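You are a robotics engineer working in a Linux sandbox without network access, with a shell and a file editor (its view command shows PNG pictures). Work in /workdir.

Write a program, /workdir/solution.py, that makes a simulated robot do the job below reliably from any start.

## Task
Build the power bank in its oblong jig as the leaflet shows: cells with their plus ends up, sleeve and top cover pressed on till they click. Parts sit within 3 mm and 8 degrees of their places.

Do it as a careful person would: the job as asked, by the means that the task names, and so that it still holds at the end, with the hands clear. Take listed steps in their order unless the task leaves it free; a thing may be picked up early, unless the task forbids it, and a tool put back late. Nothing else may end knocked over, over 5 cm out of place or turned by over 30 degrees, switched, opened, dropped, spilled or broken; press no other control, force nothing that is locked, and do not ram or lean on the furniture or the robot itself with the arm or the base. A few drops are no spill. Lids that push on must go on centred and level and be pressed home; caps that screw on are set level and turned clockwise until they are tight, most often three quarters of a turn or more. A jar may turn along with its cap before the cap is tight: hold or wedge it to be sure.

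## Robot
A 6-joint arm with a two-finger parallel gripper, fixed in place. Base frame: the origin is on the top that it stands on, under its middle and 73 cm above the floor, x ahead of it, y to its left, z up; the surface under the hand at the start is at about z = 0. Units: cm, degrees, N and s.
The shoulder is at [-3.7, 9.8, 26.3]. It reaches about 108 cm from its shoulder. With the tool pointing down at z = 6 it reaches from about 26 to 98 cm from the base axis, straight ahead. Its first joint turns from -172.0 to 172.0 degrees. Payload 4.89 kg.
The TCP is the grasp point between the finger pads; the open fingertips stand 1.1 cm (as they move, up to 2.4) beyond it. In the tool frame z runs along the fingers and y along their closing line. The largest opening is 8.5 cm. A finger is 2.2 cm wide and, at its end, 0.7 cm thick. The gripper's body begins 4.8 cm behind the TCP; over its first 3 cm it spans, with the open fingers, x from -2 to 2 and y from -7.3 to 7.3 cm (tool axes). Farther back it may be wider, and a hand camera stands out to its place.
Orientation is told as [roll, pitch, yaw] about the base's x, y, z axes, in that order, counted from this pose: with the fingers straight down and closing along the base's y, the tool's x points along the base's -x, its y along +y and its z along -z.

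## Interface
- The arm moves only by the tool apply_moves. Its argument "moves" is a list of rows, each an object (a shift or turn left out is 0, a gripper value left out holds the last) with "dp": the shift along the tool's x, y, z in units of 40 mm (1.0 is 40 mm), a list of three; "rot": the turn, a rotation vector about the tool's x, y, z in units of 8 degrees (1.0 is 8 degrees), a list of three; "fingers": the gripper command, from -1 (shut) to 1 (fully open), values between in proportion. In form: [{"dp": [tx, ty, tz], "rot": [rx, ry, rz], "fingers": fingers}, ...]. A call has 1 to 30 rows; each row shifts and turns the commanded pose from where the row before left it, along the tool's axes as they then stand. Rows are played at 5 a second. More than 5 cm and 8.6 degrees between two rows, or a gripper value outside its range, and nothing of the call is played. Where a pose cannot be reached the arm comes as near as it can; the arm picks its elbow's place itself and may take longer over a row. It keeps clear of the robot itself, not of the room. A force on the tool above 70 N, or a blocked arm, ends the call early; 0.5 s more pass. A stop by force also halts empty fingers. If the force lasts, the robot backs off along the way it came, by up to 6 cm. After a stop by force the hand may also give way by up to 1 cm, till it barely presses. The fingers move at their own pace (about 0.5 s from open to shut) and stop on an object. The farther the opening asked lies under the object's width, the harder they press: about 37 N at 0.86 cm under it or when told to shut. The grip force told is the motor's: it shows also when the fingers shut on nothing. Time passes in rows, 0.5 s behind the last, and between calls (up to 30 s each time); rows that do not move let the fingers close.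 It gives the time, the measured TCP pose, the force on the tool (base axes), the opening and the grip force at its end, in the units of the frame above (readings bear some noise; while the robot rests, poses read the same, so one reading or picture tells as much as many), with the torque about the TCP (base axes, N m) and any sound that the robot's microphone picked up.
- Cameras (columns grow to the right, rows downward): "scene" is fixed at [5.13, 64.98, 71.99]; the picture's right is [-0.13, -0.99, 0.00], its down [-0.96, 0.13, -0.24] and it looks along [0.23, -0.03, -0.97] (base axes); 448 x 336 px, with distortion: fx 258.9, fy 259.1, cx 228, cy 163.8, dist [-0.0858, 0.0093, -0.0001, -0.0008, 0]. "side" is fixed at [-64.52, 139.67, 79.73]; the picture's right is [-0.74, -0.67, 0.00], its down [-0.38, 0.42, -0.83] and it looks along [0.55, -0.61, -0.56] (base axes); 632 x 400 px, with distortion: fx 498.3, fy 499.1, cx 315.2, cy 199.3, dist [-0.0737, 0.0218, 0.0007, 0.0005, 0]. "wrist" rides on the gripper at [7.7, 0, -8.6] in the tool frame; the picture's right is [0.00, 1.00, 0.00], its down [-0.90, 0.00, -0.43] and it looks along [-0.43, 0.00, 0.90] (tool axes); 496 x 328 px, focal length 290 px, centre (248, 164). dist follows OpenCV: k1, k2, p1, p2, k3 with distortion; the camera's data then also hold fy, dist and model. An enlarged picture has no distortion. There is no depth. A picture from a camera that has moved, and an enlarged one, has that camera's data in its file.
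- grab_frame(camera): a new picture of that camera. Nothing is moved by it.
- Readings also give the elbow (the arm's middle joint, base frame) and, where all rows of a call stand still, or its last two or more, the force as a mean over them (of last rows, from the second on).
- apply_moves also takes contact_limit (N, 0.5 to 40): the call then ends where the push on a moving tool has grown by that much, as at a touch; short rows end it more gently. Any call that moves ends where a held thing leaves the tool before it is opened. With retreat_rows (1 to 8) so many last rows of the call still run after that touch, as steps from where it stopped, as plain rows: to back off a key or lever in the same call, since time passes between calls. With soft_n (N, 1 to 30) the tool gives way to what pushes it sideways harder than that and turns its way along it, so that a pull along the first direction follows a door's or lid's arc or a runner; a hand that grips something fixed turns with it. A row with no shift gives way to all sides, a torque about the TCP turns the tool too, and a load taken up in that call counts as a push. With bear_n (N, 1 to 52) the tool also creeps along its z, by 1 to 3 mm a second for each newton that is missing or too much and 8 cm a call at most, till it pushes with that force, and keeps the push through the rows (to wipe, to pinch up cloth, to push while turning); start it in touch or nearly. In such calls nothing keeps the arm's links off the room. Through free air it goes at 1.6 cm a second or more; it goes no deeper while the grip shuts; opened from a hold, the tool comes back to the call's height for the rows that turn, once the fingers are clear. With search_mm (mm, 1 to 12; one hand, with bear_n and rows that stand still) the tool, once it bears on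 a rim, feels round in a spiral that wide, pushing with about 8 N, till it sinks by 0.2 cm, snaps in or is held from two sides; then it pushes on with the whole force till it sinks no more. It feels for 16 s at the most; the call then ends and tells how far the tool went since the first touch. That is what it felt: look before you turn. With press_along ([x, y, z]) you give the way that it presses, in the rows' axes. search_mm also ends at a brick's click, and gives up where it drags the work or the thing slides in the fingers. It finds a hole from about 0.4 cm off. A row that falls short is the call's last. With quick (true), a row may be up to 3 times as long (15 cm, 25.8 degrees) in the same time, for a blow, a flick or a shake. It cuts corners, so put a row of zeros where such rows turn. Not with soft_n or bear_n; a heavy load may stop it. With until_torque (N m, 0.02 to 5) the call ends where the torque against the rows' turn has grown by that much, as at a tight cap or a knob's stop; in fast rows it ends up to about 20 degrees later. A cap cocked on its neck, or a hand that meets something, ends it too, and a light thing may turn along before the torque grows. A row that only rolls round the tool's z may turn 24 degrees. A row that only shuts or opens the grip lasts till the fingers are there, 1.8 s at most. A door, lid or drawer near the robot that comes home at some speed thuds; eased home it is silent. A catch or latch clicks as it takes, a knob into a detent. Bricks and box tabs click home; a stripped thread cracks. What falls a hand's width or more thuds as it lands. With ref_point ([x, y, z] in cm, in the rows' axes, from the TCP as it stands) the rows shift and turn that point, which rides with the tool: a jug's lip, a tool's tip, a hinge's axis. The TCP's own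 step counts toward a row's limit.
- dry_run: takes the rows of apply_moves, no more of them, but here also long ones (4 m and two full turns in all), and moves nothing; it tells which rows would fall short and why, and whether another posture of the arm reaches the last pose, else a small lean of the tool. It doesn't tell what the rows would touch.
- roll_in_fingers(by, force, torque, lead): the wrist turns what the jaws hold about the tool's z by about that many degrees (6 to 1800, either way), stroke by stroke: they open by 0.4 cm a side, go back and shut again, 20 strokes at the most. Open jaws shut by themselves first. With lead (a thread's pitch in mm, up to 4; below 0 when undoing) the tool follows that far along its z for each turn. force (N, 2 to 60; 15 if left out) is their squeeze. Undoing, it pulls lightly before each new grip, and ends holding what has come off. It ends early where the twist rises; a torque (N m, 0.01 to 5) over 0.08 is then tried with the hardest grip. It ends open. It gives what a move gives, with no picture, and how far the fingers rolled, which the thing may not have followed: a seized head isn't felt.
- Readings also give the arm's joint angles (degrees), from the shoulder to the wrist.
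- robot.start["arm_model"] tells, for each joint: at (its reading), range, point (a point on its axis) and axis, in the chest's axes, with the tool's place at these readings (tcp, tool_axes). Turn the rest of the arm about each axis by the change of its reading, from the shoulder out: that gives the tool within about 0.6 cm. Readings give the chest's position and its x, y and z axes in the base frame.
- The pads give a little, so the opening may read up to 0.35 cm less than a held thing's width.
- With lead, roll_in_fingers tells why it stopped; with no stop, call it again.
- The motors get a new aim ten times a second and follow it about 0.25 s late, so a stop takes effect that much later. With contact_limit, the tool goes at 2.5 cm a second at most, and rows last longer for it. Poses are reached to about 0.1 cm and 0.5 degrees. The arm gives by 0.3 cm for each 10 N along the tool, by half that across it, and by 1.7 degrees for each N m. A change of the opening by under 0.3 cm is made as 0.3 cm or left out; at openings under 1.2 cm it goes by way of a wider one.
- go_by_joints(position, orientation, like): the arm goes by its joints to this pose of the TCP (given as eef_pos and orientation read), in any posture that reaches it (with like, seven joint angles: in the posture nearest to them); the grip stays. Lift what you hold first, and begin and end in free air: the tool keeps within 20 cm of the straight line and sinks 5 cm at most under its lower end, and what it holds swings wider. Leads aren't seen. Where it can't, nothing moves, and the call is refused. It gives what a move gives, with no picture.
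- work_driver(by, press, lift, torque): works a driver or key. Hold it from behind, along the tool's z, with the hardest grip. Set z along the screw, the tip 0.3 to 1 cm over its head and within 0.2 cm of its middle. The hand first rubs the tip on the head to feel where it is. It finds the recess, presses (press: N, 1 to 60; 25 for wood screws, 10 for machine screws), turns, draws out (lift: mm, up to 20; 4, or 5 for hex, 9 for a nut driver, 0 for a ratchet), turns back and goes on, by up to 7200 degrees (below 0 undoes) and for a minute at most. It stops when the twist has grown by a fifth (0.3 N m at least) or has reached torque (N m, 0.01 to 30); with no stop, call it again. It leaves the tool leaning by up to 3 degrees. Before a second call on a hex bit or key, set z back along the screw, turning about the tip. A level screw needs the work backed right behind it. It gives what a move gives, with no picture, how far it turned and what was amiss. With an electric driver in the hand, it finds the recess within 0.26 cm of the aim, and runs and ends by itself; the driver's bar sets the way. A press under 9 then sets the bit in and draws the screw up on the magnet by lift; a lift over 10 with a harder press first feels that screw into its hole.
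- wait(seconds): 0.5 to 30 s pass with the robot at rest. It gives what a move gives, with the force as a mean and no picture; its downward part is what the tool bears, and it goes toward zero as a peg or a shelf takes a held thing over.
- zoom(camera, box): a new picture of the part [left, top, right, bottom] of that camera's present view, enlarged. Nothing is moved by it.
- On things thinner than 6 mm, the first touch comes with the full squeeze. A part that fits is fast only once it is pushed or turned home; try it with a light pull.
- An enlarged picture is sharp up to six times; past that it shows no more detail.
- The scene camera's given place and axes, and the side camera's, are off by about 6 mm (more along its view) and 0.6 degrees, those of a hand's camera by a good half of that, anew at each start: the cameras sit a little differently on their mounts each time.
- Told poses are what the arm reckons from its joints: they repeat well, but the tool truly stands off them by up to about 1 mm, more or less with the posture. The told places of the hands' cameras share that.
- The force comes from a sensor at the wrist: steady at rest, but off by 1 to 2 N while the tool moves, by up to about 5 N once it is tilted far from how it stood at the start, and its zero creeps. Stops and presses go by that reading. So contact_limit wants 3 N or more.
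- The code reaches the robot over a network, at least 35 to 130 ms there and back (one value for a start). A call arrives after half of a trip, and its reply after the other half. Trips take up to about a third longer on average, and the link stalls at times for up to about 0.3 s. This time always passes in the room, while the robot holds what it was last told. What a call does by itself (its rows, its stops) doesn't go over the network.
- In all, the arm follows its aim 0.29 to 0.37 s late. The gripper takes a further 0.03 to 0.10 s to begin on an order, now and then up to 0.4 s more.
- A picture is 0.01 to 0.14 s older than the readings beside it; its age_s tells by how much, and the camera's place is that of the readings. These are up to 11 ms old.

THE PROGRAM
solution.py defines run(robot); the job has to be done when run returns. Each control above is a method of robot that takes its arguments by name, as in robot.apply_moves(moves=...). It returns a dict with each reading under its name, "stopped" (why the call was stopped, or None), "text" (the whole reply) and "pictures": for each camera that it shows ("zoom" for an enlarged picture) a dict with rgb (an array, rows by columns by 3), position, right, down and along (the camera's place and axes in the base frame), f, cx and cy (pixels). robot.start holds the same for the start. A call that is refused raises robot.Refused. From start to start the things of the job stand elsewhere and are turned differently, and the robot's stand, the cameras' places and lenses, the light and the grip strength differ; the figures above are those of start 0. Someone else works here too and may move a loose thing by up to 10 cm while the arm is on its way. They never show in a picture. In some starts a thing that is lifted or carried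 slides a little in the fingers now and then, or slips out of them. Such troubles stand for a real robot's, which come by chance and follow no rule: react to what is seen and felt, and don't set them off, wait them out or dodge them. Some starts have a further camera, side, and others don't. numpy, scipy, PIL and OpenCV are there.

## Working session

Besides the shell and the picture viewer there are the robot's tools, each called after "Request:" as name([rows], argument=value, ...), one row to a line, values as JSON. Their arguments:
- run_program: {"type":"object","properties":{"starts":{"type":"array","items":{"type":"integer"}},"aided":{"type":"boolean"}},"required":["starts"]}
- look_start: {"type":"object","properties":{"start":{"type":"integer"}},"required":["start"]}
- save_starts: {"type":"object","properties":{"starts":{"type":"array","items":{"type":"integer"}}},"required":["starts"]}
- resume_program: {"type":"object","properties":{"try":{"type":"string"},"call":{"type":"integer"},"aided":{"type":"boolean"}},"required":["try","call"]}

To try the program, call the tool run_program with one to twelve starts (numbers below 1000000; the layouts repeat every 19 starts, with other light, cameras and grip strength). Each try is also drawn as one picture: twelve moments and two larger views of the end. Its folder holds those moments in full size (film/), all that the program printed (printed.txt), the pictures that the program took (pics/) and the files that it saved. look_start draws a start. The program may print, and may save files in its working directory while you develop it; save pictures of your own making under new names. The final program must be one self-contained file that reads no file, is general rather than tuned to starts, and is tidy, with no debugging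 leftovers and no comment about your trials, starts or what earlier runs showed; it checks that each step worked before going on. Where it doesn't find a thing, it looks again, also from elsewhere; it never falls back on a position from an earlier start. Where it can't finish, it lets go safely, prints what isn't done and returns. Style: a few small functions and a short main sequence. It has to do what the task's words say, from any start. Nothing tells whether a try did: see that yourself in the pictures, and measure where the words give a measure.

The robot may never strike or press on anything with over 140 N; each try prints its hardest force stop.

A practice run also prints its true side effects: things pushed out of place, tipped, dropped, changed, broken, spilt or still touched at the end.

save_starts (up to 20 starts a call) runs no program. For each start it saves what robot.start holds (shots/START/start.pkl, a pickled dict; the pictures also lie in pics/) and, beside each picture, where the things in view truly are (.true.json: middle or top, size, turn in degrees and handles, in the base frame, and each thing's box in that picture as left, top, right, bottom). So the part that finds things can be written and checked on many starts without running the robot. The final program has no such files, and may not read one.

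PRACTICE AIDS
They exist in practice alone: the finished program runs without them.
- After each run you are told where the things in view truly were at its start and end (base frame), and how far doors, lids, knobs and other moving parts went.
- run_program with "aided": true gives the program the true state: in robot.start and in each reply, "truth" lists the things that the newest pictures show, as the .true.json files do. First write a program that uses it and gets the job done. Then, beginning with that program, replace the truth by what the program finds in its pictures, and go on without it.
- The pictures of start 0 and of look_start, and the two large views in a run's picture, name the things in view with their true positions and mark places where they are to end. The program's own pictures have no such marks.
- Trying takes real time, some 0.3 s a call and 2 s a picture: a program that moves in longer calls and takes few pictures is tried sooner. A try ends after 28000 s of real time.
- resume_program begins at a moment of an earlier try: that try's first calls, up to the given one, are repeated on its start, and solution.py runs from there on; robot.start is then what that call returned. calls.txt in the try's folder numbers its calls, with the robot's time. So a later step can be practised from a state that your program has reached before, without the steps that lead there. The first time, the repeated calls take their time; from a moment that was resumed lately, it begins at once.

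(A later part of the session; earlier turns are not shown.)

```bash
cd /workdir && cat src/a_geometry.py src/b_parts.py
```

```text
"""Builds the power bank in its jig. Units: cm, degrees, N; poses are 4 x 4 matrices."""
import itertools
from collections import namedtuple

import cv2
import numpy as np
from numpy.linalg import inv, norm
from scipy.cluster.hierarchy import fclusterdata
from scipy.optimize import least_squares
from scipy.spatial import ConvexHull, cKDTree
from scipy.spatial.transform import Rotation


class Trouble(Exception):
    """A step has not worked."""


# ------------------------------------------------------------------ geometry

UP = np.array([0, 0, 1.0])


def pose(at=(0, 0, 0), yaw=0, pitch=0, roll=0):
    T = np.eye(4)
    T[:3, :3] = Rotation.from_euler('xyz', [roll, pitch, yaw], degrees=True).as_matrix()
    T[:3, 3] = at
    return T


def twist(d):
    """The pose for a shift d[:3] and a rotation vector d[3:]."""
    T = pose(d[:3])
    T[:3, :3] = Rotation.from_rotvec(d[3:], degrees=True).as_matrix()
    return T


def between(A, B):
    """The shift and rotation vector, in A's axes, that lead from A to B."""
    D = inv(A) @ B
    return np.r_[D[:3, 3], Rotation.from_matrix(D[:3, :3]).as_rotvec(degrees=True)]


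def apply(T, X):
    return X @ T[:3, :3].T + T[:3, 3]


def raised(T, by):
    return pose((0, 0, by)) @ T


def heading(v):
    return np.degrees(np.arctan2(v[1], v[0]))


def angle(u, v):
    return np.degrees(np.arccos(np.clip(np.dot(u, v) / norm(u) / norm(v), -1, 1)))


def squared(T):
    """The attitude nearest to T's with one of its own axes upright."""
    axis = T[:3, np.argmax(abs(T[2, :3]))]
    turn = np.cross(axis * np.sign(axis[2]), UP)
    return twist(np.r_[0, 0, 0, turn / (norm(turn) + 1e-9) * angle(axis * axis[2], UP)]) @ pose(-T[:3, 3]) @ T


Solid = namedtuple('Solid', 'x y half_x half_y radius low high')


def box(length, width, low, high, radius=0.03, x=0, y=0):
    """An upright prism with rounded corners; with low == high, a mark on a face."""
    return Solid(x, y, length / 2, width / 2, radius, low, high)


def rod(diameter, low, high, x=0, y=0):
    return box(diameter, diameter, low, high, diameter / 2, x, y)


def distance(solids, X):
    """Signed distance of points from the nearest of some solids."""
    nearest = np.inf
    for s in solids:
        u = abs(X[..., 0] - s.x) - s.half_x + s.radius
        v = abs(X[..., 1] - s.y) - s.half_y + s.radius
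        side = np.hypot(u.clip(0), v.clip(0)) + np.maximum(u, v).clip(None, 0) - s.radius
        end = np.maximum(s.low - X[..., 2], X[..., 2] - s.high)
        nearest = np.minimum(nearest, np.hypot(side.clip(0), end.clip(0)) + np.maximum(side, end).clip(None, 0))
    return nearest


def outline(s):
    """Points round a solid, with their outward normals."""
    turn = np.radians(np.arange(1, 360, 2))
    normals = np.c_[np.cos(turn), np.sin(turn)]
    return np.sign(normals) * [s.half_x - s.radius, s.half_y - s.radius] + s.radius * normals + [s.x, s.y], normals


def rim(s, z, step):
    """Evenly spaced points round a solid at a height, with their tangents."""
    P = outline(s)[0]
    P = np.r_[P, P[:1]]
    way = np.r_[0, np.cumsum(norm(np.diff(P, axis=0), axis=1))]
    at = np.linspace(0, way[-1], max(12, int(way[-1] / step)), endpoint=False) + 0.03
    a, b = (np.c_[np.interp(t, way, P[:, 0]), np.interp(t, way, P[:, 1]), np.full(len(t), z)] for t in (at, at + 0.01))
    return a, (b - a) / 0.01


def skin(solids, step=0.5):
    """Points all over some solids."""
    points = []
    for s in solids:
        points += [rim(s, z, step)[0] for z in set(np.linspace(s.low, s.high, 2 + int((s.high - s.low) / step / 2)))]
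        inner = np.mgrid[-s.half_x + step:s.half_x - step:2 * step, -s.half_y + step:s.half_y - step:2 * step]
        points += [np.c_[inner.reshape(2, -1).T + [s.x, s.y], np.full(inner[0].size, z)] for z in {s.low, s.high}]
    return np.concatenate(points)


# ------------------------------------------------------------------ the parts

# A tint is log(red / green), log(blue / green) and log(brightness).
# A grip tells the yaws of the closing line, the width across it and the height of the fingertips.
Part = namedtuple('Part', 'name tint solids grips')
Grip = namedtuple('Grip', 'yaws width height')

SOCKETS = [(x, y) for x in (0, -2.115, 2.115) for y in (-1.057, 1.057)]
PINS = [(1.2, -1.3), (-1.2, 1.3)]
STEM = 2.1
ACROSS, ALONG, ANY_WAY = (0, 180), (90, 270), tuple(range(0, 360, 15))

JIG = Part('jig', (0, 0, 5.3), [box(12, 9.6, 0, 1, 0.6), box(8.6, 6.5, 1, 1.5, 0.3), box(7.95, 5.85, 1.5, 1.5)]
           + [rod(0.66, 1, 1.1, x, y) for x in (-5.1, 5.1) for y in (-3.9, 3.9)], [])
REST = box(5, 2.8, -1, 0)  # the block under the contact plate
CAP = Part('bottom cap', (0, 0, 4.3),
           [box(7.5, 5.4, 0, 1.2, 0.3), box(7.06, 4.96, 1.2, 1.8, 0.1), box(6.8, 4.68, 1.8, 1.8)],
           [Grip(ACROSS, 5.4, 0.62), Grip(ALONG, 7.5, 0.62)])
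LOWER = Part('yellow spacer', (0.2, -1, 4.6),
             [box(6.6, 4.5, 0, 2.2)] + [rod(2.05, 2.2, 2.2, *at) for at in SOCKETS],
             [Grip(ACROSS, 4.5, 1.6), Grip(ALONG, 6.6, 1.6)])
CELL = Part('cell', (-0.05, -0.1, 5.3),
            [rod(1.82, 0, 6.3), rod(1.48, 6.4, 6.4), rod(0.7, 6.48, 6.48)], [Grip(ANY_WAY, 1.82, 5.4)])
CELL_SIDE = (-0.42, -0.27, 4.85)
UPPER = Part('orange spacer', (0.48, -0.54, 5),
             [box(6.6, 4.5, 0, 1.33)] + [rod(0.5, 1.33, 2.55, *at) for at in PINS]
             + [rod(0.7, 1.33, 1.33, *at) for at in SOCKETS], [Grip(ACROSS, 4.5, 0.25), Grip(ALONG, 6.6, 0.25)])
PLATE = Part('contact plate', (-0.17, 0.35, 4.85),
             [box(6.2, 4.1, 0, 0.4, 0.2)] + [rod(0.54, 0.4, 0.4, *at) for at in PINS]
             + [box(5.62, 0.5, 0.4, 0.4, y=y) for y in (-0.6, 0.6)], [Grip(ACROSS, 4.1, -0.2), Grip(ALONG, 6.2, -0.2)])
BOARD = Part('board', (-0.17, -0.2, 4.6),
             [box(6.2, 4.1, 0, 0.16, 0.2), box(1.36, 0.66, 0.16, 2.15), box(0.87, 0.87, 0.16, 0.46, x=STEM),
              rod(0.9, 0.16, 0.46, -STEM), rod(0.5, 0.46, 1.2, STEM), rod(0.5, 0.46, 1.2, -STEM)]
             + [rod(0.54, 0.16, 0.16, *at) for at in PINS],
             [Grip(ACROSS, 0.66, 1.2), Grip(ALONG, 1.36, 1.25), Grip(ALONG, 6.2, -0.3), Grip(ACROSS, 4.1, -0.3)])
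LENS = Part('lens', (0, 0, 5.45), [rod(1.3, 0, 1.55), rod(0.78, 1.8, 1.8)], [Grip(ANY_WAY, 1.3, 0.7)])
PUSHER = Part('push cap', (0.72, -0.08, 4.8), [rod(1.3, 0, 1.85), rod(1.06, 1.97, 1.97)], [Grip(ANY_WAY, 1.3, 0.8)])
SLEEVE = Part('sleeve', (-0.85, 0.03, 4.7),
              [box(7.5, 5.4, 0, 8.2, 0.3), box(7.2, 5.1, 0, 0, 0.1), box(7.2, 5.1, 8.2, 8.2, 0.1)],
              [Grip(ACROSS, 5.4, 5.2), Grip(ALONG, 7.5, 5.2), Grip(ALONG, 7.5, 7), Grip(ALONG, 7.5, 1.2)])
COVER = Part('top cover', (0, 0, 4.45),
             [box(7.5, 5.4, 0.5, 1.1, 0.3), box(7, 4.92, 0, 0.5, 0.1), box(1.5, 0.78, 1.1, 1.1),
              rod(1.4, 1.1, 1.1, STEM), rod(1.4, 1.1, 1.1, -STEM)], [Grip(ACROSS, 5.4, 0.58), Grip(ALONG, 7.5, 0.58)])

# Where a part's outline looks the same turned over: that turn, and points that are redder the right way round.
TELLTALES = {BOARD.name: (pose(yaw=180), [(STEM + x, y, 1.2) for x in (-0.1, 0.1) for y in (-0.1, 0.1)]),
             SLEEVE.name: (pose(8.2 * UP, pitch=180), list(itertools.product(
                 (-2.6, -2.4, -2.2, 2.2, 2.4, 2.6), (-2.7, 2.7), (3.45, 3.6, 3.75, 3.9))))}

# The leaflet: each part is lined up with an earlier one and sits at a height over the bench, in one of some yaws.
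# Seen from the front of the bench, x runs to the right.
Step = namedtuple('Step', 'part base x y z yaws')
LEAFLET = ([Step(CAP, JIG, 0, 0, 1.0, ACROSS), Step(LOWER, CAP, 0, 0, 1.4, ACROSS)]
           + [Step(CELL, LOWER, x, y, 1.57, ANY_WAY) for x, y in SOCKETS]
           + [Step(UPPER, LOWER, 0, 0, 6.95, ACROSS), Step(PLATE, UPPER, 0, 0, 8.28, ACROSS),
              Step(BOARD, UPPER, 0, 0, 8.7, (0,)), Step(LENS, BOARD, -STEM, 0, 9.17, ANY_WAY),
              Step(PUSHER, BOARD, STEM, 0, 9.17, ANY_WAY), Step(SLEEVE, CAP, 0, 0, 2.2, ACROSS),
              Step(COVER, SLEEVE, 0, 0, 9.92, ACROSS)])
ROUND, CLICKING = (CELL, LENS, PUSHER), (SLEEVE, COVER)


class Thing:
    """A part and where it is."""

    def __init__(self, part, T):
        self.part, self.T, self.skin = part, T, skin(part.solids)
        self.centre, self.size = self.skin[:, 2].max() / 2 * UP, norm(np.ptp(self.skin, axis=0)) + 0.5

    def points(self):
        return apply(self.T, self.skin)

    def middle(self):
        return apply(self.T, self.centre)

    def turned(self, attitude):
        """Its pose when turned about its middle into some attitude."""
        return pose(self.middle() - attitude[:3, :3] @ self.centre - attitude[:3, 3]) @ attitude

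    def resting(self, attitude):
        """The pose in which it rests in some attitude with its middle over the origin."""
        return pose(np.r_[-apply(attitude, self.centre)[:2], -apply(attitude, self.skin)[:, 2].min()]) @ attitude
```

```bash
cd /workdir && cat src/c_vision.py src/d_arm.py
```

```text
# ------------------------------------------------------------------ pictures

class View:
    """A picture of the hand's camera."""

    def __init__(self, picture, bench):
        self.bench, self.tool, self.opening = bench, bench.arm.T.copy(), bench.arm.opening
        self.tool[:3, :3] = np.c_[picture['right'], picture['down'], picture['along']] @ CAMERA[:3, :3].T
        self.given = np.eye(4); self.given[:3] = np.c_[picture['right'], picture['down'], picture['along'], picture['position']]  # dev
        self.rgb, self.f, self.centre = picture['rgb'], picture['f'], np.array([picture['cx'], picture['cy']]) - 0.5
        self.image = cv2.GaussianBlur(np.log(self.rgb.astype(np.float32) + 25), (0, 0), 0.8)

    @property
    def T(self):
        return self.tool @ self.bench.mount

    def project(self, X, T=None):
        X = apply(inv(self.T if T is None else T), X)
        return X[..., :2] / X[..., 2:] * self.f + self.centre

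    def sample(self, uv):
        return cv2.remap(self.image, uv.astype(np.float32), None, cv2.INTER_LINEAR, borderMode=cv2.BORDER_REPLICATE)

    def tints(self, X, screens):
        """The tints of those points that are to be seen."""
        X = X[self.shows(X, screens)]
        colours = self.sample(self.project(X)[None])[0] if len(X) else np.zeros((0, 3))
        return colours @ [[1, 0, 1 / 3], [-1, -1, 1 / 3], [0, 1, 1 / 3]]

    def shows(self, X, screens):
        """Which points are in the picture and not behind the screens, a list of (solids, pose)."""
        uv = self.project(X)
        seen = np.all((uv > 3) & (uv < np.array(self.rgb.shape[1::-1]) - 4), axis=1)
        for solids, T in screens + [(fingers(self.opening), self.tool)]:
            seen[seen] = ~hidden(solids, apply(inv(T), X[seen]), apply(inv(T), self.T[:3, 3]))
        return seen

    def clear(self):
        """1 where the picture is not covered by the gripper, else 0."""
        mask = np.ones(self.rgb.shape[:2], np.float32)
        for solid in hand(self.opening)[:-2]:
            uv = self.project(apply(self.tool, skin([solid._replace(low=max(solid.low, -7.5))])))
            cv2.fillConvexPoly(mask, cv2.convexHull(uv.clip(-9000, 9000).astype(np.int32)), 0)
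        return cv2.erode(mask, np.ones((13, 13)))


def hidden(solids, X, eye):
    """Which points have a solid between them and the eye."""
    way = (eye - X) / norm(eye - X, axis=1, keepdims=True)
    gone, blocked = np.full(len(X), 0.08), np.zeros(len(X), bool)
    for _ in range(25):
        gap = distance(solids, X + way * gone[:, None])
        blocked |= (gap < -0.015) & (gone < norm(eye - X, axis=1))
        gone += np.maximum(gap, 0.25 * np.minimum(gone, 1.5))
    return blocked


def edges(solids, eye, step):
    """Points on the rims and the contours of some solids, with their directions."""
    found = []
    for s in solids:
        found += [rim(s, z, step) for z in {s.low, s.high}]
        P, normals = outline(s)
        facing = ((eye[:2] - P) * normals).sum(1) > 0
        z = np.arange(s.low + step / 2, s.high, step)
        found += [(np.c_[np.tile(p, (len(z), 1)), z], np.tile(UP, (len(z), 1))) for p in P[facing != np.roll(facing, 1)]]
    return (np.concatenate(column) for column in zip(*found))


def visible_edges(view, solids, T, screens):
    eye = apply(inv(T), view.T[:3, 3])
    X, D = edges(solids, eye, 6 * norm(eye) / view.f)
    seen = view.shows(apply(T, X), [(solids, T)] + screens)
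    return X[seen], D[seen]


def probe(view, X, D, place, d, reach):
    """The contrast across each edge point, and how far the point moves in the picture as d changes."""
    uv = view.project(apply(place(d), X))
    along = view.project(apply(place(d), X + 0.01 * D)) - uv
    along /= norm(along, axis=1, keepdims=True) + 1e-9
    across = along[:, ::-1] * [1, -1]
    lines = uv[:, None] + across[:, None] * np.arange(-reach - 1, reach + 2)[:, None]
    profile = sum(view.sample(lines + k * along[:, None]) for k in (-3, -1.5, 0, 1.5, 3)) / 5
    slopes = [((view.project(apply(place(d + step), X)) - uv) * across).sum(1) * 100 for step in np.eye(6) / 100]
    return norm(profile[:, 2:] - profile[:, :-2], axis=2), np.transpose(slopes)


def peaks(contrast, width):
    """For each row of contrasts the offset of the likeliest edge, and its weight."""
    before, here, after = contrast[:, :-2], contrast[:, 1:-1], contrast[:, 2:]
    offsets = np.arange(here.shape[1]) - here.shape[1] // 2
    merit = ((here >= before) & (here > after) & (here > 0.04)) * np.sqrt(here) * np.exp(-0.5 * (offsets / width) ** 2)
    best = np.arange(len(merit)), merit.argmax(1)
    a, b, c = before[best], here[best], after[best]
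    offset = offsets[best[1]] + 0.5 * (a - c) / np.minimum(a - 2 * b + c, -1e-9)
    return offset, np.where(merit[best] > 1e-3, b / (b + 0.1), 0)


def fit(solids, views, guess, spread, screens=(), axes=None):
    """Lays a model's edges on the pictures. Gives its pose and the share of its edges that show.

    spread tells how far the guess may be off, in shifts and turns about the given axes or its own."""
    axes = guess if axes is None else axes
    spread, d, chance = np.array(spread, float) + 1e-6, np.zeros(6), np.random.default_rng(0)

    def place(d):
        return axes @ twist(d) @ inv(axes) @ guess

    def measure(d, reach):
        columns = [probe(view, X, D, place, d, reach) for view, (X, D) in zip(views, models) if len(X)]
        return (np.concatenate(column) for column in zip(*columns))

    for reach, scale in ((40, 1), (16, 0.3)):
        models = [visible_edges(view, solids, place(d), list(screens)) for view in views]
        if sum(len(X) for X, _ in models) < 15:
            return guess, 0
        contrast, slopes = measure(d, reach)
        step, scatter = np.zeros(6), spread * scale
        for blur in (3, 2.5, 2, 1.5, 1, 1):
            merit = cv2.GaussianBlur(contrast / (contrast + 0.1), (0, 1), blur)
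            tries = step + chance.normal(size=(1000, 6)) * scatter
            at = np.clip(np.rint(slopes @ tries.T).astype(int) + reach, 0, 2 * reach)
            cost = 0.002 * (((d + tries) / spread) ** 2).sum(1) - np.take_along_axis(merit, at, 1).mean(0)
            best = tries[np.argsort(cost)[:25]]
            step, scatter = best[:5].mean(0), best.std(0) * 1.3
        d += step
    for width in (2.5, 1.5, 1.2, 1.2):
        contrast, slopes = measure(d, 6)
        offset, weight = peaks(contrast, width)
        weighted, prior = slopes.T * weight / (1 + (offset / width) ** 2) ** 2, np.diag(spread ** -2)
        d += np.linalg.solve(weighted @ slopes + prior, weighted @ offset - prior @ d)
    return place(d), np.mean((abs(offset) < 1.5) & (weight > 0))


def right_way_round(thing, views):
    """Turns a thing's pose over where the views show that it lies the other way round."""
    if thing.part.name in TELLTALES:
        turn, marks = TELLTALES[thing.part.name]
        reds = [np.concatenate([view.tints(apply(T, np.array(marks)), [(thing.part.solids, T)])[:, 0] for view in views])
                for T in (thing.T, thing.T @ turn)]
        log('  way round', [np.mean(r) if len(r) else None for r in reds])
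        if min(map(len, reds)) and reds[1].mean() > reds[0].mean() + 0.05:
            thing.T = thing.T @ turn


# ------------------------------------------------------------------ the arm

SHOULDER = np.array([6, 0, 26.3])
UPPER_ARM, FOREARM, WRIST_SIDE, WRIST_OUT, HAND = 42.5, 39.2, 13.4, 10.0, 24.2
JOINT_RANGE = np.array([[-168, 168], [-14, 110], [7, 160], [-62, 268], [25, 155], [-173, 173]])
LINK_RADII = (7, 6.5, 6.5, 4.6)
DOWN = pose(pitch=180)
CAMERA = pose((7.7, 0, -8.6), pitch=-25.6) @ pose(yaw=90)
OPEN = 8.5
HOUSING = [box(4, 14.6, -9.5, -4.8), box(8, 8, -14, -7, 3), box(8, 5, -13.5, -7, x=7)]
BODY = skin(HOUSING, 1.5)


def joints(T):
    """The joint angles for a tool pose, elbow up, or None where it is out of reach."""
    wrist = T[:3, 3] - HAND * T[:3, 2] - SHOULDER
    if np.hypot(*wrist[:2]) < 2 * WRIST_SIDE:
        return None
    base = np.arctan2(wrist[1], wrist[0]) - np.arcsin(WRIST_SIDE / np.hypot(*wrist[:2]))
    ahead, left = np.array([[np.cos(base), np.sin(base), 0], [-np.sin(base), np.cos(base), 0]])
    out = np.cross(T[:3, 2], left)
    out /= norm(out) + 1e-12
    r, h = (wrist - WRIST_OUT * out) @ ahead, wrist[2] - WRIST_OUT * out[2]
    bend = np.arccos(np.clip((r * r + h * h - UPPER_ARM ** 2 - FOREARM ** 2) / (2 * UPPER_ARM * FOREARM), -1, 1))
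    lift = np.arctan2(r, h) - np.arctan2(FOREARM * np.sin(bend), UPPER_ARM + FOREARM * np.cos(bend))
    q = np.degrees([base, lift, bend, lift + bend + np.arctan2(out[2], out @ ahead),
                    np.arccos(T[:3, 2] @ left), np.arctan2(T[:3, 1] @ out, -T[:3, 0] @ out)])
    return q if np.all((q > JOINT_RANGE[:, 0]) & (q < JOINT_RANGE[:, 1])) else None


def links(q):
    """The tool pose at some joint angles, and the arm's centre line from elbow to gripper."""
    elbow = pose(SHOULDER, q[0], q[1]) @ pose((0, 0, UPPER_ARM), pitch=q[2])
    wrist = elbow @ pose((0, 0, FOREARM), pitch=-q[3])
    T = wrist @ pose((WRIST_OUT, WRIST_SIDE, 0), roll=90 - q[4]) @ DOWN @ pose((0, 0, HAND), q[5])
    return T, np.array([elbow[:3, 3], wrist[:3, 3], apply(wrist, np.array([0, WRIST_SIDE, 0])),
                        apply(T, -HAND * UP), apply(T, -12 * UP)])


def tip(opening):
    """How far the fingertips stand beyond the TCP."""
    return np.sqrt(5.75 ** 2 - (opening / 2 - 0.57) ** 2) - 3.3


def fingers(opening):
    end = tip(opening)
    return [box(2.2, thick, end - back, end - front, y=side * (opening + thick) / 2)
            for side in (-1, 1) for thick, back, front in ((0.75, 1.9, 0), (1.4, 4.5, 1.9))]


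def hand(opening):
    """Solids in the tool frame that enclose the gripper and its camera."""
    end = tip(opening)
    knuckles = [box(3.2, 3.2, -6, end - 4.2, y=side * (opening / 2 + 1.6)) for side in (-1, 1)]
    return fingers(opening) + knuckles + HOUSING


class Arm:
    """Moves the tool; `aim` is the commanded pose, `T` the measured one and `load` the width of what it holds."""

    def __init__(self, robot):
        self.robot, self.snapped, self.load = robot, False, 0
        self.read(robot.start)
        self.aim = self.T

    def read(self, reply):
        roll, pitch, yaw = reply['orientation']
        self.T = pose(reply['eef_pos'], yaw, pitch, roll) @ DOWN
        self.q = np.delete(reply['joint angles'], 2)
        self.opening, self.force, self.text = reply['grip_width'], np.array(reply['ft_force']), reply['text']
        if 'heard' in self.text: log('   heard', self.text.split('heard')[1][:40].strip())  # dev
        self.snapped |= 'snap' in self.text or 'click' in self.text
        if self.opening < self.load - 0.4:
            self.aim, self.load = self.T, 0
            log('   slipped', show(self.T @ DOWN), self.opening, reply['stopped'])
            raise Trouble('a part has slipped out of the fingers')
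        return reply['stopped'] or 'out of reach' in self.text

    def play(self, poses, **options):
        """Goes through poses, one to a row. Tells whether it has got to the last."""
        for first in range(0, len(poses), 30):
            batch = poses[first:first + 30]
            steps = [between(A, B) for A, B in zip([self.aim] + batch, batch)]
            rows = [{'dp': (d[:3] / 4).tolist(), 'rot': (d[3:] / 8).tolist()} for d in steps]
            stopped = self.read(self.robot.apply_moves(moves=rows, **options))
            self.aim = self.T if stopped else batch[-1]
            if stopped:
                log('   stop:', str(stopped)[:150].split('; the commanded')[0], self.text.split('chest axes')[1].split('\n')[1:], show(self.T @ DOWN), self.opening)
                return False
        return True

    def line(self, goal, step=2.0, **options):
        d = between(self.aim, goal)
        count = int(max(norm(d[:3]) / step, norm(d[3:]) / 6)) + 1
        return self.play([self.aim @ twist(d * k / count) for k in range(1, count + 1)], **options)

    def settle(self, goal):
        """Reaches a pose closely, ending with a step too big for the arm's dead band."""
        for _ in range(2):
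            d = between(self.aim, goal)
            count = int(max(norm(d[:3]) / 1.5, norm(d[3:]) / 5)) + 1
            way = [raised(self.aim @ twist(d * k / count), 0.3) @ pose(yaw=1.5) for k in range(1, count + 1)]
            self.play(way + [goal, goal])
            self.aim, miss = self.T, between(goal, self.T)
            if norm(miss[:3]) < 0.05 and norm(miss[3:]) < 0.25:
                return

    def grip(self, opening):
        self.load = 0
        self.read(self.robot.apply_moves(moves=[{'fingers': float(np.clip(2 * opening / OPEN - 1, -1, 1))}]))

    def rest(self):
        self.read(self.robot.wait(seconds=0.5))


def sweep(stops):
    """Joint angles along a way through some postures, near enough together for one row each."""
    way = []
    for a, b in zip(stops, stops[1:]):
        probes = [links(q)[0] for q in np.linspace(a, b, 9)]
        steps = np.array([between(A, B) for A, B in zip(probes, probes[1:])])
        count = int(8 * max(norm(steps[:, :3], axis=1).max() / 3, norm(steps[:, 3:], axis=1).max() / 7,
                            abs(b - a).max() / 64)) + 1
        way += list(np.linspace(a, b, count + 1)[1:])
    return way


def above(T, height):
    """A posture with the tool at least so high over T, drawn in as far as the reach asks."""
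    inward = np.r_[SHOULDER[:2] - T[:2, 3], 0]
    for share in np.r_[0:0.4:0.02, -0.02:-0.4:-0.02]:
        q = joints(pose(share * inward) @ raised(T, max(0, height - T[2, 3])))
        if q is not None:
            return q
    return None
```

```bash
cd /workdir && cat src/e_bench.py src/f_finding.py
```

```text
# ------------------------------------------------------------------ moving over the bench and looking at it

class Room:
    """The points that the arm has to keep clear of."""

    def __init__(self, points):
        self.points = np.r_[points, [[0, 0, -99]]]
        self.tree = cKDTree(self.points)

    def gap(self, T, opening, load=None):
        """How far the arm at a tool pose keeps from everything; load is a held part and its pose in the tool."""
        q = joints(T)
        if q is None:
            return -9
        line = links(q)[1]
        spine = np.linspace(line[:-1], line[1:], 8)
        near = apply(inv(T), self.points[self.tree.query_ball_point(apply(T, -3 * UP), 18)])
        gaps = [(np.minimum(self.tree.query(spine)[0], spine[..., 2]) - LINK_RADII).min(),
                apply(T, BODY)[:, 2].min() - 0.5, distance(hand(opening), near).min(initial=9)]
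        if load:
            gaps.append(distance(load.part.solids, apply(inv(load.T), near)).min(initial=9))
        return min(gaps)


class Bench:
    """What is known of the bench. The pose of a held thing is kept in the tool frame."""

    def __init__(self, robot):
        self.robot, self.arm, self.mount = robot, Arm(robot), CAMERA
        self.lens = robot.start['pictures']['wrist']
        self.stack, self.loose, self.held = [], [], None
        self.fixtures = self.furniture = np.zeros((0, 3))
        self.spots, self.doubted, self.botched = [], [], []

    def room(self, *without):
        return Room(np.concatenate([self.furniture] + [t.points() for t in self.stack + self.loose if t not in without]))

    def missing(self):
        """The parts whose whereabouts are not known."""
        parts = [step.part for step in LEAFLET]
        for thing in self.stack[1:] + self.loose:
            parts.remove(thing.part)
        return parts

    def summit(self):
        return max(thing.points()[:, 2].max() for thing in self.stack)

    def on_jig(self, thing):
        return np.all(abs(apply(inv(self.stack[0].T), thing.middle())[:2]) < (4.5, 3.5))

    def screens(self, thing):
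        return [(t.part.solids, t.T) for t in self.stack + self.loose
                if t is not thing and norm(t.middle() - thing.middle()) < 14]

    def travel(self, goal):
        """Goes to a tool pose, as high over the bench as the things on the way ask."""
        arm, room = self.arm, self.room()
        ends = [(T[:2, 3], room.gap(T, arm.opening, self.held)) for T in (arm.T, goal)]
        hanging = np.r_[skin(fingers(arm.opening)), self.held.points() if self.held else BODY]

        def free(T):
            needed = min(2.5, *(gap + 0.25 * norm(T[:2, 3] - at) for at, gap in ends)) - 0.2
            floor = min(8, *(apply(end, hanging)[:, 2].min() + norm((T - end)[:2, 3]) for end in (arm.T, goal)))
            return apply(T, hanging)[:, 2].min() > floor - 0.5 and room.gap(T, arm.opening, self.held) > needed

        for height in (0, 11, 14, 17, 19, 21, 24, 28, 34, 42, 52):
            stops = [arm.q, above(arm.T, height), above(goal, height), joints(goal)]
            if all(q is not None for q in stops):
                way = [links(q)[0] for q in sweep(stops)]
                if all(map(free, way[1:])):
                    if not arm.play(way + [goal]):
                        raise Trouble('the arm was stopped on its way')
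                    return
        raise Trouble('there is no free way')

    def snap(self, target, size):
        """An enlarged picture of a point and so much round it."""
        X = apply(inv(self.arm.T @ self.mount), target)
        f, whole = self.lens['f'], np.array(self.lens['rgb'].shape[1::-1])
        half = whole / 2 * np.clip(f * size / X[2] / whole[1], 1 / 6, 1)
        centre = np.clip(X[:2] / X[2] * f + whole / 2, half, whole - half)
        return View(self.zoom(np.r_[centre - half, centre + half]), self)

    def zoom(self, frame):
        return self.robot.zoom(camera='wrist', box=[int(round(side)) for side in frame])['pictures']['zoom']

    def overview(self, T):
        """Goes to a pose and takes the camera's whole view, pieced together at twice the size."""
        self.travel(T)
        self.arm.rest()
        whole = self.robot.grab_frame(camera='wrist')['pictures']['wrist']
        height, width = whole['rgb'].shape[:2]
        rgb = cv2.resize(whole['rgb'], None, fx=2, fy=2).astype(np.float32)
        for x, y in itertools.product((0, width), (0, height)):
            tile, region = self.zoom(np.array([x, y, x + width, y + height]) / 2)['rgb'], rgb[y:y + height, x:x + width]
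            tile = tile.astype(np.float32) + 25
            region[:] = tile * cv2.GaussianBlur(region + 25, (0, 0), 6) / cv2.GaussianBlur(tile, (0, 0), 6) - 25
        return View({**whole, 'rgb': rgb, **{key: 2 * whole[key] for key in ('f', 'cx', 'cy')}}, self)

    def view(self, T, target, size):
        self.travel(T)
        self.arm.rest()
        return self.snap(target, size)

    def two_views(self, thing, margin=1):
        """Pictures of a thing from two sides."""
        room, views, target = self.room(), [], thing.middle()
        screens, options = self.screens(thing), []
        for bearing, slant, way in itertools.product(range(0, 360, 30), (28, 45), (24, 32)):
            T = vantage(target, bearing, slant, way)
            if room.gap(T, self.arm.opening) > 2:
                eye = (T @ CAMERA)[:3, 3]
                covered = [hidden(solids, apply(inv(P), thing.points()[::5]), apply(inv(P), eye)) for solids, P in screens]
                options.append((bearing, T, slant + 2 * way + 300 * np.any(covered, axis=0).mean()))
        taken = None
        for _ in range(2):
            if not options:
                raise Trouble(f'the {thing.part.name} cannot be seen from close by')
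            taken, T, _ = min(options, key=lambda o: o[2] + 0.3 * abs(joints(o[1]) - self.arm.q).max()
                              + (0 if taken is None else 100 * abs(np.cos(np.radians(o[0] - taken)))))
            views.append(self.view(T, target, thing.size + margin))
        return views

    def locate(self, thing):
        """Looks at a thing from close by and corrects its pose. Tells whether it is there."""
        views = self.two_views(thing)
        seen = refine(self, thing, views, (0.2, 0.2, 0.2, 2, 2, 2))
        if seen:
            right_way_round(thing, views)
        return seen


def refine(bench, thing, views, spread):
    """Fits a thing to some views; it counts as lying level unless they show otherwise. Tells whether it is seen."""
    solids, screens, axes = thing.part.solids, bench.screens(thing), pose(thing.middle())
    T, support = fit(solids, views, thing.T, spread, screens, axes)
    if thing.part in ROUND:
        T = pose(T[:3, 3], heading(T[:3, 2]), angle(T[:3, 2], UP))
    level = Thing(thing.part, T).turned(squared(T))
    if norm(between(level, T)[3:]) < 25 / thing.size:
        T, support = fit(solids, views, level, (0.05, 0.05, 0.05, 0, 0, 0.5), screens, axes)
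    note('refine', thing.part, views, thing.T, T, support, screens)
    if support > 0.6:
        thing.T = T
    return support > 0.6


def search(bench, thing, views):
    """Tries a thing in all attitudes round its middle, the likely ones first, and takes the one that fits best."""
    solids, screens, fits = thing.part.solids, bench.screens(thing), []

    def attempt(guess, spread):
        T, support = fit(solids, views, guess, spread, screens, pose(apply(guess, thing.centre)))
        points = sum(len(visible_edges(view, solids, T, screens)[0]) for view in views)
        fits.append(((support - 0.5) * points * (apply(T, thing.skin)[:, 2].min() > -0.5), support, T))
        fits.sort(key=lambda entry: -entry[0])

    attempt(thing.T, (0.3, 0.3, 0.3, 5, 5, 5))
    for tilt in (0, 90, 180, 30, 150, 60, 120):
        spins = (0,) if thing.part in ROUND or tilt % 180 == 0 else (0, 90) if tilt == 90 else (0, 45, 90, 135)
        for yaw, spin in itertools.product(range(0, 360 if tilt % 90 else 180, 30), spins):
            attempt(thing.turned(pose(yaw=yaw, pitch=tilt) @ pose(yaw=spin)), (0.7, 0.7, 0.5, 10, 10, 10))
        if tilt != 0 and fits[0][1] > 0.8:
            break
    for _, _, T in fits[:3]:
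        for flip in (pose(), pose(yaw=180), pose(pitch=180), pose(roll=180)):
            attempt(Thing(thing.part, T).turned(T @ flip), (0.2, 0.2, 0.2, 3, 3, 3))
    log('  search', thing.part.name, len(fits), [(round(e), round(s, 2), round(angle(T[:3, 2], UP))) for e, s, T in fits[:6]])
    _, support, thing.T = fits[0]
    return support


def vantage(target, bearing, slant, way):
    """The tool pose from which the camera sees a point, clear of the fingers, from so far away."""
    sight = pose(CAMERA[:3, 3], pitch=-17) @ pose(way * UP)
    return pose(target, bearing, -slant) @ DOWN @ inv(sight)


def calibrate(bench, jig):
    """Finds how the camera sits on the hand, and where the jig is, from views all round the jig."""
    screws = np.array([[s.x, s.y, s.high] for s in JIG.solids[3:]])
    room, sightings, facing = bench.room(), [], heading(jig.T[:2, 3] - SHOULDER[:2])
    for turn, slant, way, aside in ((-130, 15, 28, 0), (-90, 45, 30, 9), (-45, 5, 36, -12), (0, 50, 26, 0), (0, 20, 42, 16),
                                    (45, 10, 26, -7), (90, 40, 36, -12), (130, 20, 30, 9)):
        T = vantage(jig.middle(), facing + turn, slant, way) @ pose((0, aside, 0))
        if room.gap(T, OPEN) > 2:
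            view = bench.view(T, jig.middle(), 16)
            seen, support = fit(JIG.solids, [view], jig.T, (0.4, 0.4, 0.3, 0.5, 0.5, 1.5), bench.screens(jig))
            note('calib', JIG, [view], jig.T, seen, support, bench.screens(jig))
            if support > 0.6:
                sightings.append((view, view.project(apply(seen, screws))))
    if len(sightings) < 4:
        raise Trouble('the jig cannot be seen well enough')

    def misses(d):
        X = apply(jig.T @ pose(d[6:9], d[9]), screws)
        return np.concatenate([(v.project(X, v.tool @ CAMERA @ twist(d[:6])) - uv).ravel() * 30 / v.f for v, uv in sightings]
                              + [0.02 * d[:6], 0.5 * X[:1, 2] - 0.55])

    result = least_squares(misses, np.zeros(10), loss='soft_l1', f_scale=0.02)
    d = result.x
    bench.mount, jig.T = CAMERA @ twist(d[:6]), jig.T @ pose(d[6:9], d[9])
    log('calib', d, show(jig.T), 'rms mm', result.fun.std() * 10, len(sightings))


# ------------------------------------------------------------------ finding things

class Chart:
    """The edges that some views show, laid out on level planes round a point."""

    def __init__(self, views, centre, reach, step):
        self.views, self.step, self.layers = [(view, view.clear()) for view in views], step, {}
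        self.grid = np.moveaxis(np.mgrid[-reach:reach:step, -reach:reach:step], 0, 2) + centre[:2]

    def layer(self, z):
        """The edge at each place, as the two parts of a complex number with twice its angle."""
        if z not in self.layers:
            X, total, count = np.dstack([self.grid, np.full(self.grid.shape[:2], z)]), 0, 0.3
            for view, clear in self.views:
                uv = view.project(X).astype(np.float32)
                image, valid = view.sample(uv), cv2.remap(clear, uv, None, cv2.INTER_NEAREST)
                edge = ((cv2.Sobel(image, -1, 1, 0) - 1j * cv2.Sobel(image, -1, 0, 1)) ** 2).sum(2)
                total, count = total + valid * edge / (abs(edge) + 0.3), count + valid
            self.layers[z] = [np.pad(part / count, 60).astype(np.float32) for part in (total.real, total.imag)]
        return self.layers[z]

    def match(self, part, attitude, yaws):
        """For each place how well the part's edges fit there, and at which yaw they fit best."""
        eye = apply(inv(attitude), 1000 * UP)
        X, D = edges(part.solids, eye, 0.6)
        keep = ~hidden(part.solids, X, eye) & (abs(D @ attitude[2, :3]) < 0.5)
        X, D = apply(attitude, X[keep]), D[keep] @ attitude[:3, :3].T
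        size, best, best_yaw = len(self.grid), -1, 0
        for yaw in yaws:
            turn, score = np.exp(1j * np.radians(yaw)), np.zeros((size, size), np.float32)
            for at, edge, z in zip(X @ [1, 1j, 0] * turn / self.step, (D @ [1, 1j, 0] * turn) ** 2 / len(X), X[:, 2]):
                row, column = 60 + round(at.real), 60 + round(at.imag)
                for plane, weight in zip(self.layer(round(z * 5) / 5), (edge.real, edge.imag)):
                    cv2.scaleAdd(plane[row:row + size, column:column + size], weight, score, score)
            best, best_yaw = np.maximum(best, score), np.where(score > best, yaw, best_yaw)
        return best, best_yaw

    def candidates(self, part, attitude, yaws, count):
        score, yaw = self.match(part, attitude, yaws)
        tops = np.argwhere((score == cv2.dilate(score, np.ones((9, 9)))) & (score > 0.15))
        tops = sorted(map(tuple, tops), key=lambda at: -score[at])[:count]
        return [(score[at], pose((*self.grid[at], 0), yaw[at]) @ attitude) for at in tops]


def likeness(thing, views):
    """How near the colour on top of a thing is to that of its part, from 0 to 1."""
    solids, middle = thing.part.solids, thing.middle()
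    X = thing.skin[~hidden(solids, thing.skin + 0.05 * thing.T[2, :3], thing.centre + 1000 * thing.T[2, :3])]
    X = apply(thing.T, X[distance(solids, X + 0.05 * thing.T[2, :3]) > 0.03])
    tints = [view.tints(middle + (X - middle) * [0.8, 0.8, 1], []) for view in views]
    tints = [np.median(t, axis=0) for t in tints if len(t) > 0.9 * len(X)]
    own = CELL_SIDE if thing.part is CELL and abs(thing.T[2, 2]) < 0.9 else thing.part.tint
    return np.exp(-norm((np.median(tints, axis=0) - own) / [0.5, 0.5, 0.9]) ** 2) if tints else 0


def find_jig(bench):
    """Rises and looks all round for the jig, from one place after another."""
    bench.arm.grip(0)
    high = above(bench.arm.T, 46)
    bench.travel(links(high)[0])
    for swing, turn in itertools.product((0, -12, 12), (0, -55, -110, -165, 55, 110)):
        view = bench.overview(links(np.r_[high[0] + swing, high[1:5], turn])[0])
        for score, guess in Chart([view], view.T[:3, 3], 75, 0.3).candidates(JIG, np.eye(4), range(0, 180, 5), 2):
            log('scan', swing, turn, score, show(guess))
            if score > 0.3:
                close = bench.snap(guess[:3, 3], 18)
                T, support = fit(JIG.solids, [close], guess, (0.5, 0.5, 0.5, 0, 0, 3))
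                note('jig', JIG, [close], guess, T, support)
                if support > 0.65:
                    return Thing(JIG, T)
    raise Trouble('the jig is not to be seen')


def survey(bench, aside=0):
    """Pairs of views in all directions from high over the jig or beside it: steep ones, and flat ones between."""
    centre = apply(bench.stack[0].T, np.array([aside, 0, 0]))
    facing, pairs = heading(centre - SHOULDER), []
    bench.arm.grip(0)
    for turn, lean in zip(range(-135, 136, 45), itertools.cycle((9, 35))):
        T = pose(centre + 68 * UP, facing + turn, -lean) @ DOWN @ pose(HAND * UP)
        pairs.append([bench.overview(links(above(T @ pose((0, y, 0)), 0))[0]) for y in (-4, 4)])
    keep(bench, pairs)  # dev
    return pairs


def stereo(pair):
    """The points on edges that two views from side by side both show."""
    left, right = pair
    base = right.T[:3, 3] - left.T[:3, 3]
    down = np.cross(left.T[:3, 2], base)
    axes = np.array([u / norm(u) for u in (base, down, np.cross(base, down))])
    row, column = np.mgrid[:left.rgb.shape[0], -200:left.rgb.shape[1]]
    rays = np.dstack([column - left.centre[0], row - left.centre[1], np.full(row.shape, left.f)]) @ axes
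    uvs = [view.project(view.T[:3, 3] + rays).astype(np.float32) for view in pair]
    images = [np.clip((view.sample(uv) - 3.2) * 100, 0, 255).astype(np.uint8) for view, uv in zip(pair, uvs)]
    matcher = cv2.StereoSGBM_create(16, 192, 5, 400, 2400, 1, 31, 15, 150, 1, cv2.STEREO_SGBM_MODE_SGBM_3WAY)
    shift = matcher.compute(*images) / 16
    there = np.dstack([column + 200 - shift, row]).astype(np.float32)
    uvs[1] = cv2.remap(uvs[1], there, None, cv2.INTER_LINEAR)
    clear = [cv2.remap(view.clear(), uv, None, cv2.INTER_NEAREST) > 0 for view, uv in zip(pair, uvs)]
    a, b = (cv2.Sobel(view.sample(uv), -1, 1, 0) for view, uv in zip(pair, uvs))
    alike = cv2.blur((2 * a * b).sum(2), (9, 9)) > 0.8 * cv2.blur((a * a + b * b).sum(2), (9, 9))
    sure = (shift > 16) & clear[0] & clear[1] & alike & (abs(a).max(2) > 0.25)
    X = left.T[:3, 3] + rays[sure] * (norm(base) / shift[sure])[:, None]
    return X - np.median(np.r_[0, X[abs(X[:, 2]) < 0.7, 2]]) * UP


def relief(bench, pairs):
    """Points on all that stands on the bench."""
    X = np.concatenate([stereo(pair) for pair in pairs])
    X = X[(X[:, 2] > 0.65) & (norm(X[:, :2] - bench.stack[0].T[:2, 3], axis=1) < 70)]
    X = X[(X[:, 2] < 14) | (norm(X[:, :2] - SHOULDER[:2], axis=1) > 28)]
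    cubes, counts = np.unique(np.rint(X / [0.6, 0.6, 0.4]), axis=0, return_counts=True)
    X = cubes[counts > 2] * [0.6, 0.6, 0.4]
    return X[cKDTree(X).query_ball_point(X, 1.2 + X[:, 2] / 6, return_length=True) > 3 + X[:, 2]]


def apart(X, things, gap):
    """Those points that keep a gap from some things."""
    for thing in things:
        X = X[distance(thing.part.solids, apply(inv(thing.T), X)) > gap]
    return X


def map_furniture(bench, X):
    """Notes what stands on the bench beside the fixtures and the known things, as columns of points."""
    X = apart(X, bench.stack + bench.loose, 1.3)
    X = X[np.argsort(-X[:, 2])]
    X = X[np.unique(X[:, :2], axis=0, return_index=True)[1]]
    bench.furniture = np.concatenate([bench.fixtures] + [X[X[:, 2] > down] - down * UP for down in np.arange(0, 60, 1.5)])


def attitudes(part):
    """The ways in which a part may lie, each with the yaws that look different."""
    thing = Thing(part, np.eye(4))
    yield np.eye(4), [0] if part in ROUND else range(0, 180, 5)
    if part in (PLATE, BOARD):
        yield pose(UP), range(0, 180, 5)
    if part is SLEEVE:
        yield thing.resting(pose(roll=90)), range(0, 180, 5)


def take_stock(bench, pairs):
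    """Looks for the missing parts in the ways in which parts are laid out."""
    views = [view for pair in pairs[::2] for view in pair]
    chart, found = Chart(views, bench.stack[0].T[:3, 3], 52, 0.2), []
    for part in {part.name: part for part in bench.missing()}.values():
        for attitude, yaws in attitudes(part):
            for score, T in chart.candidates(part, attitude, yaws, 20):
                thing = Thing(part, T)
                doubts = sum(t.part is part and norm(t.middle() - thing.middle()) < 1.5 for t in bench.doubted)
                if len(apart(T[None, :3, 3] + UP / 2, bench.stack, 0.3)):
                    found.append((score * likeness(thing, views) * 0.7 ** doubts, thing))
    known = len(bench.loose)
    for score, thing in sorted(found, key=lambda entry: -entry[0]):
        alone = all(norm((thing.middle() - t.middle())[:2]) > 1.5 for t in bench.stack + bench.loose)
        DEV['stock'].append((score, thing.part.name, thing.T, alone, thing.part in bench.missing()))  # dev
        if score > 0.2 and thing.part in bench.missing() and alone:
            bench.loose.append(thing)
            log('  found', thing.part.name, score, show(thing.T))
    for thing in bench.loose[known:]:
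        refine(bench, thing, views, (0.3, 0.3, 0.3, 5, 5, 3))
        bench.fixtures = apart(bench.fixtures, [thing], 1.3)
        if thing.part is PLATE and thing.points()[:, 2].min() > 0.6:
            bench.fixtures = np.r_[bench.fixtures, apply(thing.T, skin([REST]))]


def novelties(bench, X):
    """The middles of the biggest clumps of points that belong to nothing known."""
    X = X[(X[:, 2] < 20) & (abs(norm(X[:, :2] - SHOULDER[:2], axis=1) - 68) < 40)]
    X = apart(X, bench.stack + bench.loose, 0.6)
    X = X[cKDTree(bench.fixtures).query(X)[0] > 1 + X[:, 2] / 20]
    labels = fclusterdata(X, 2.5, 'distance') if len(X) > 1 else np.zeros(len(X), int)
    clumps = sorted((X[labels == label] for label in set(labels)), key=len, reverse=True)
    log('  clumps', [(len(c), c.mean(0).round(1).tolist()) for c in clumps[:6]])
    return [clump.mean(0) for clump in clumps[:5] if len(clump) > 3]


def find_strays(bench, X, views):
    """Looks for the missing parts, lying in any way, where something new is on the bench."""
    for middle in novelties(bench, X):
        near = sorted(views, key=lambda view: angle(middle - view.T[:3, 3], view.T[:3, 2] - 0.2 * view.T[:3, 1]))[:4]
        found = []
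        for part in {part.name: part for part in bench.missing()}.values():
            thing = Thing(part, pose(middle - Thing(part, pose()).centre))
            found.append((search(bench, thing, near) * likeness(thing, near) ** 0.5, thing))
            log('  stray', part.name, found[-1][0], show(thing.T))
        score, thing = max(found, key=lambda entry: entry[0], default=(0, None))
        if score > 0.3:
            close = bench.two_views(thing, 3)
            search(bench, thing, close)
            if refine(bench, thing, close, (0.1, 0.1, 0.1, 2, 2, 2)):
                bench.loose.append(thing)


def look_again(bench, aside):
    """Surveys the bench anew, and finds the parts that are no longer where they were."""
    pairs = survey(bench, aside)
    views, X = [view for pair in pairs for view in pair], relief(bench, pairs)
    steep = [view for pair in pairs[::2] for view in pair]
    bench.loose = [thing for thing in bench.loose if refine(bench, thing, steep, (0.2, 0.2, 0.2, 2, 2, 2))]
    log('missing', [part.name for part in bench.missing()])
    map_furniture(bench, X)
    find_strays(bench, X, views)
    take_stock(bench, pairs)
    map_furniture(bench, X)


def face_leaflet(bench):
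    """Turns the jig's pose so that its y points to the leaflet, and bars the way behind that, where a wall may be."""
    jig, tall = bench.stack[0], bench.furniture[bench.furniture[:, 2] > 14]
    if not len(tall):
        raise Trouble('the leaflet is not to be seen')
    if np.median(apply(inv(jig.T), tall)[:, 1]) < 0:
        jig.T = jig.T @ pose(yaw=180)
    back = np.percentile(apply(inv(jig.T), tall)[:, 1], 90) + 2
    bench.fixtures = apply(jig.T, np.mgrid[-70:70:2, 0:1, 0:80:2].reshape(3, -1).T + [0, back, 0])
    bench.furniture = np.r_[bench.furniture, bench.fixtures]


def get_to_know(bench):
    """Finds the jig, the parts and the free places between them."""
    jig = find_jig(bench)
    bench.stack.append(jig)
    pairs = survey(bench)
    map_furniture(bench, relief(bench, pairs))
    face_leaflet(bench)
    calibrate(bench, jig)
    take_stock(bench, pairs)
    map_furniture(bench, relief(bench, pairs))
    bench.fixtures = bench.furniture
    corners = np.concatenate([jig.points()] + [thing.middle()[None] for thing in bench.loose])
    sides = ConvexHull(corners[:, :2]).equations
    grid = apply(jig.T, np.mgrid[-40:41:2, -24:25:2, 0:1].reshape(3, -1).T) * [1, 1, 0]
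    bench.spots = [at for at in grid if (sides @ [*at[:2], 1]).max() < -1 and 40 < norm((at - SHOULDER)[:2]) < 85]
```

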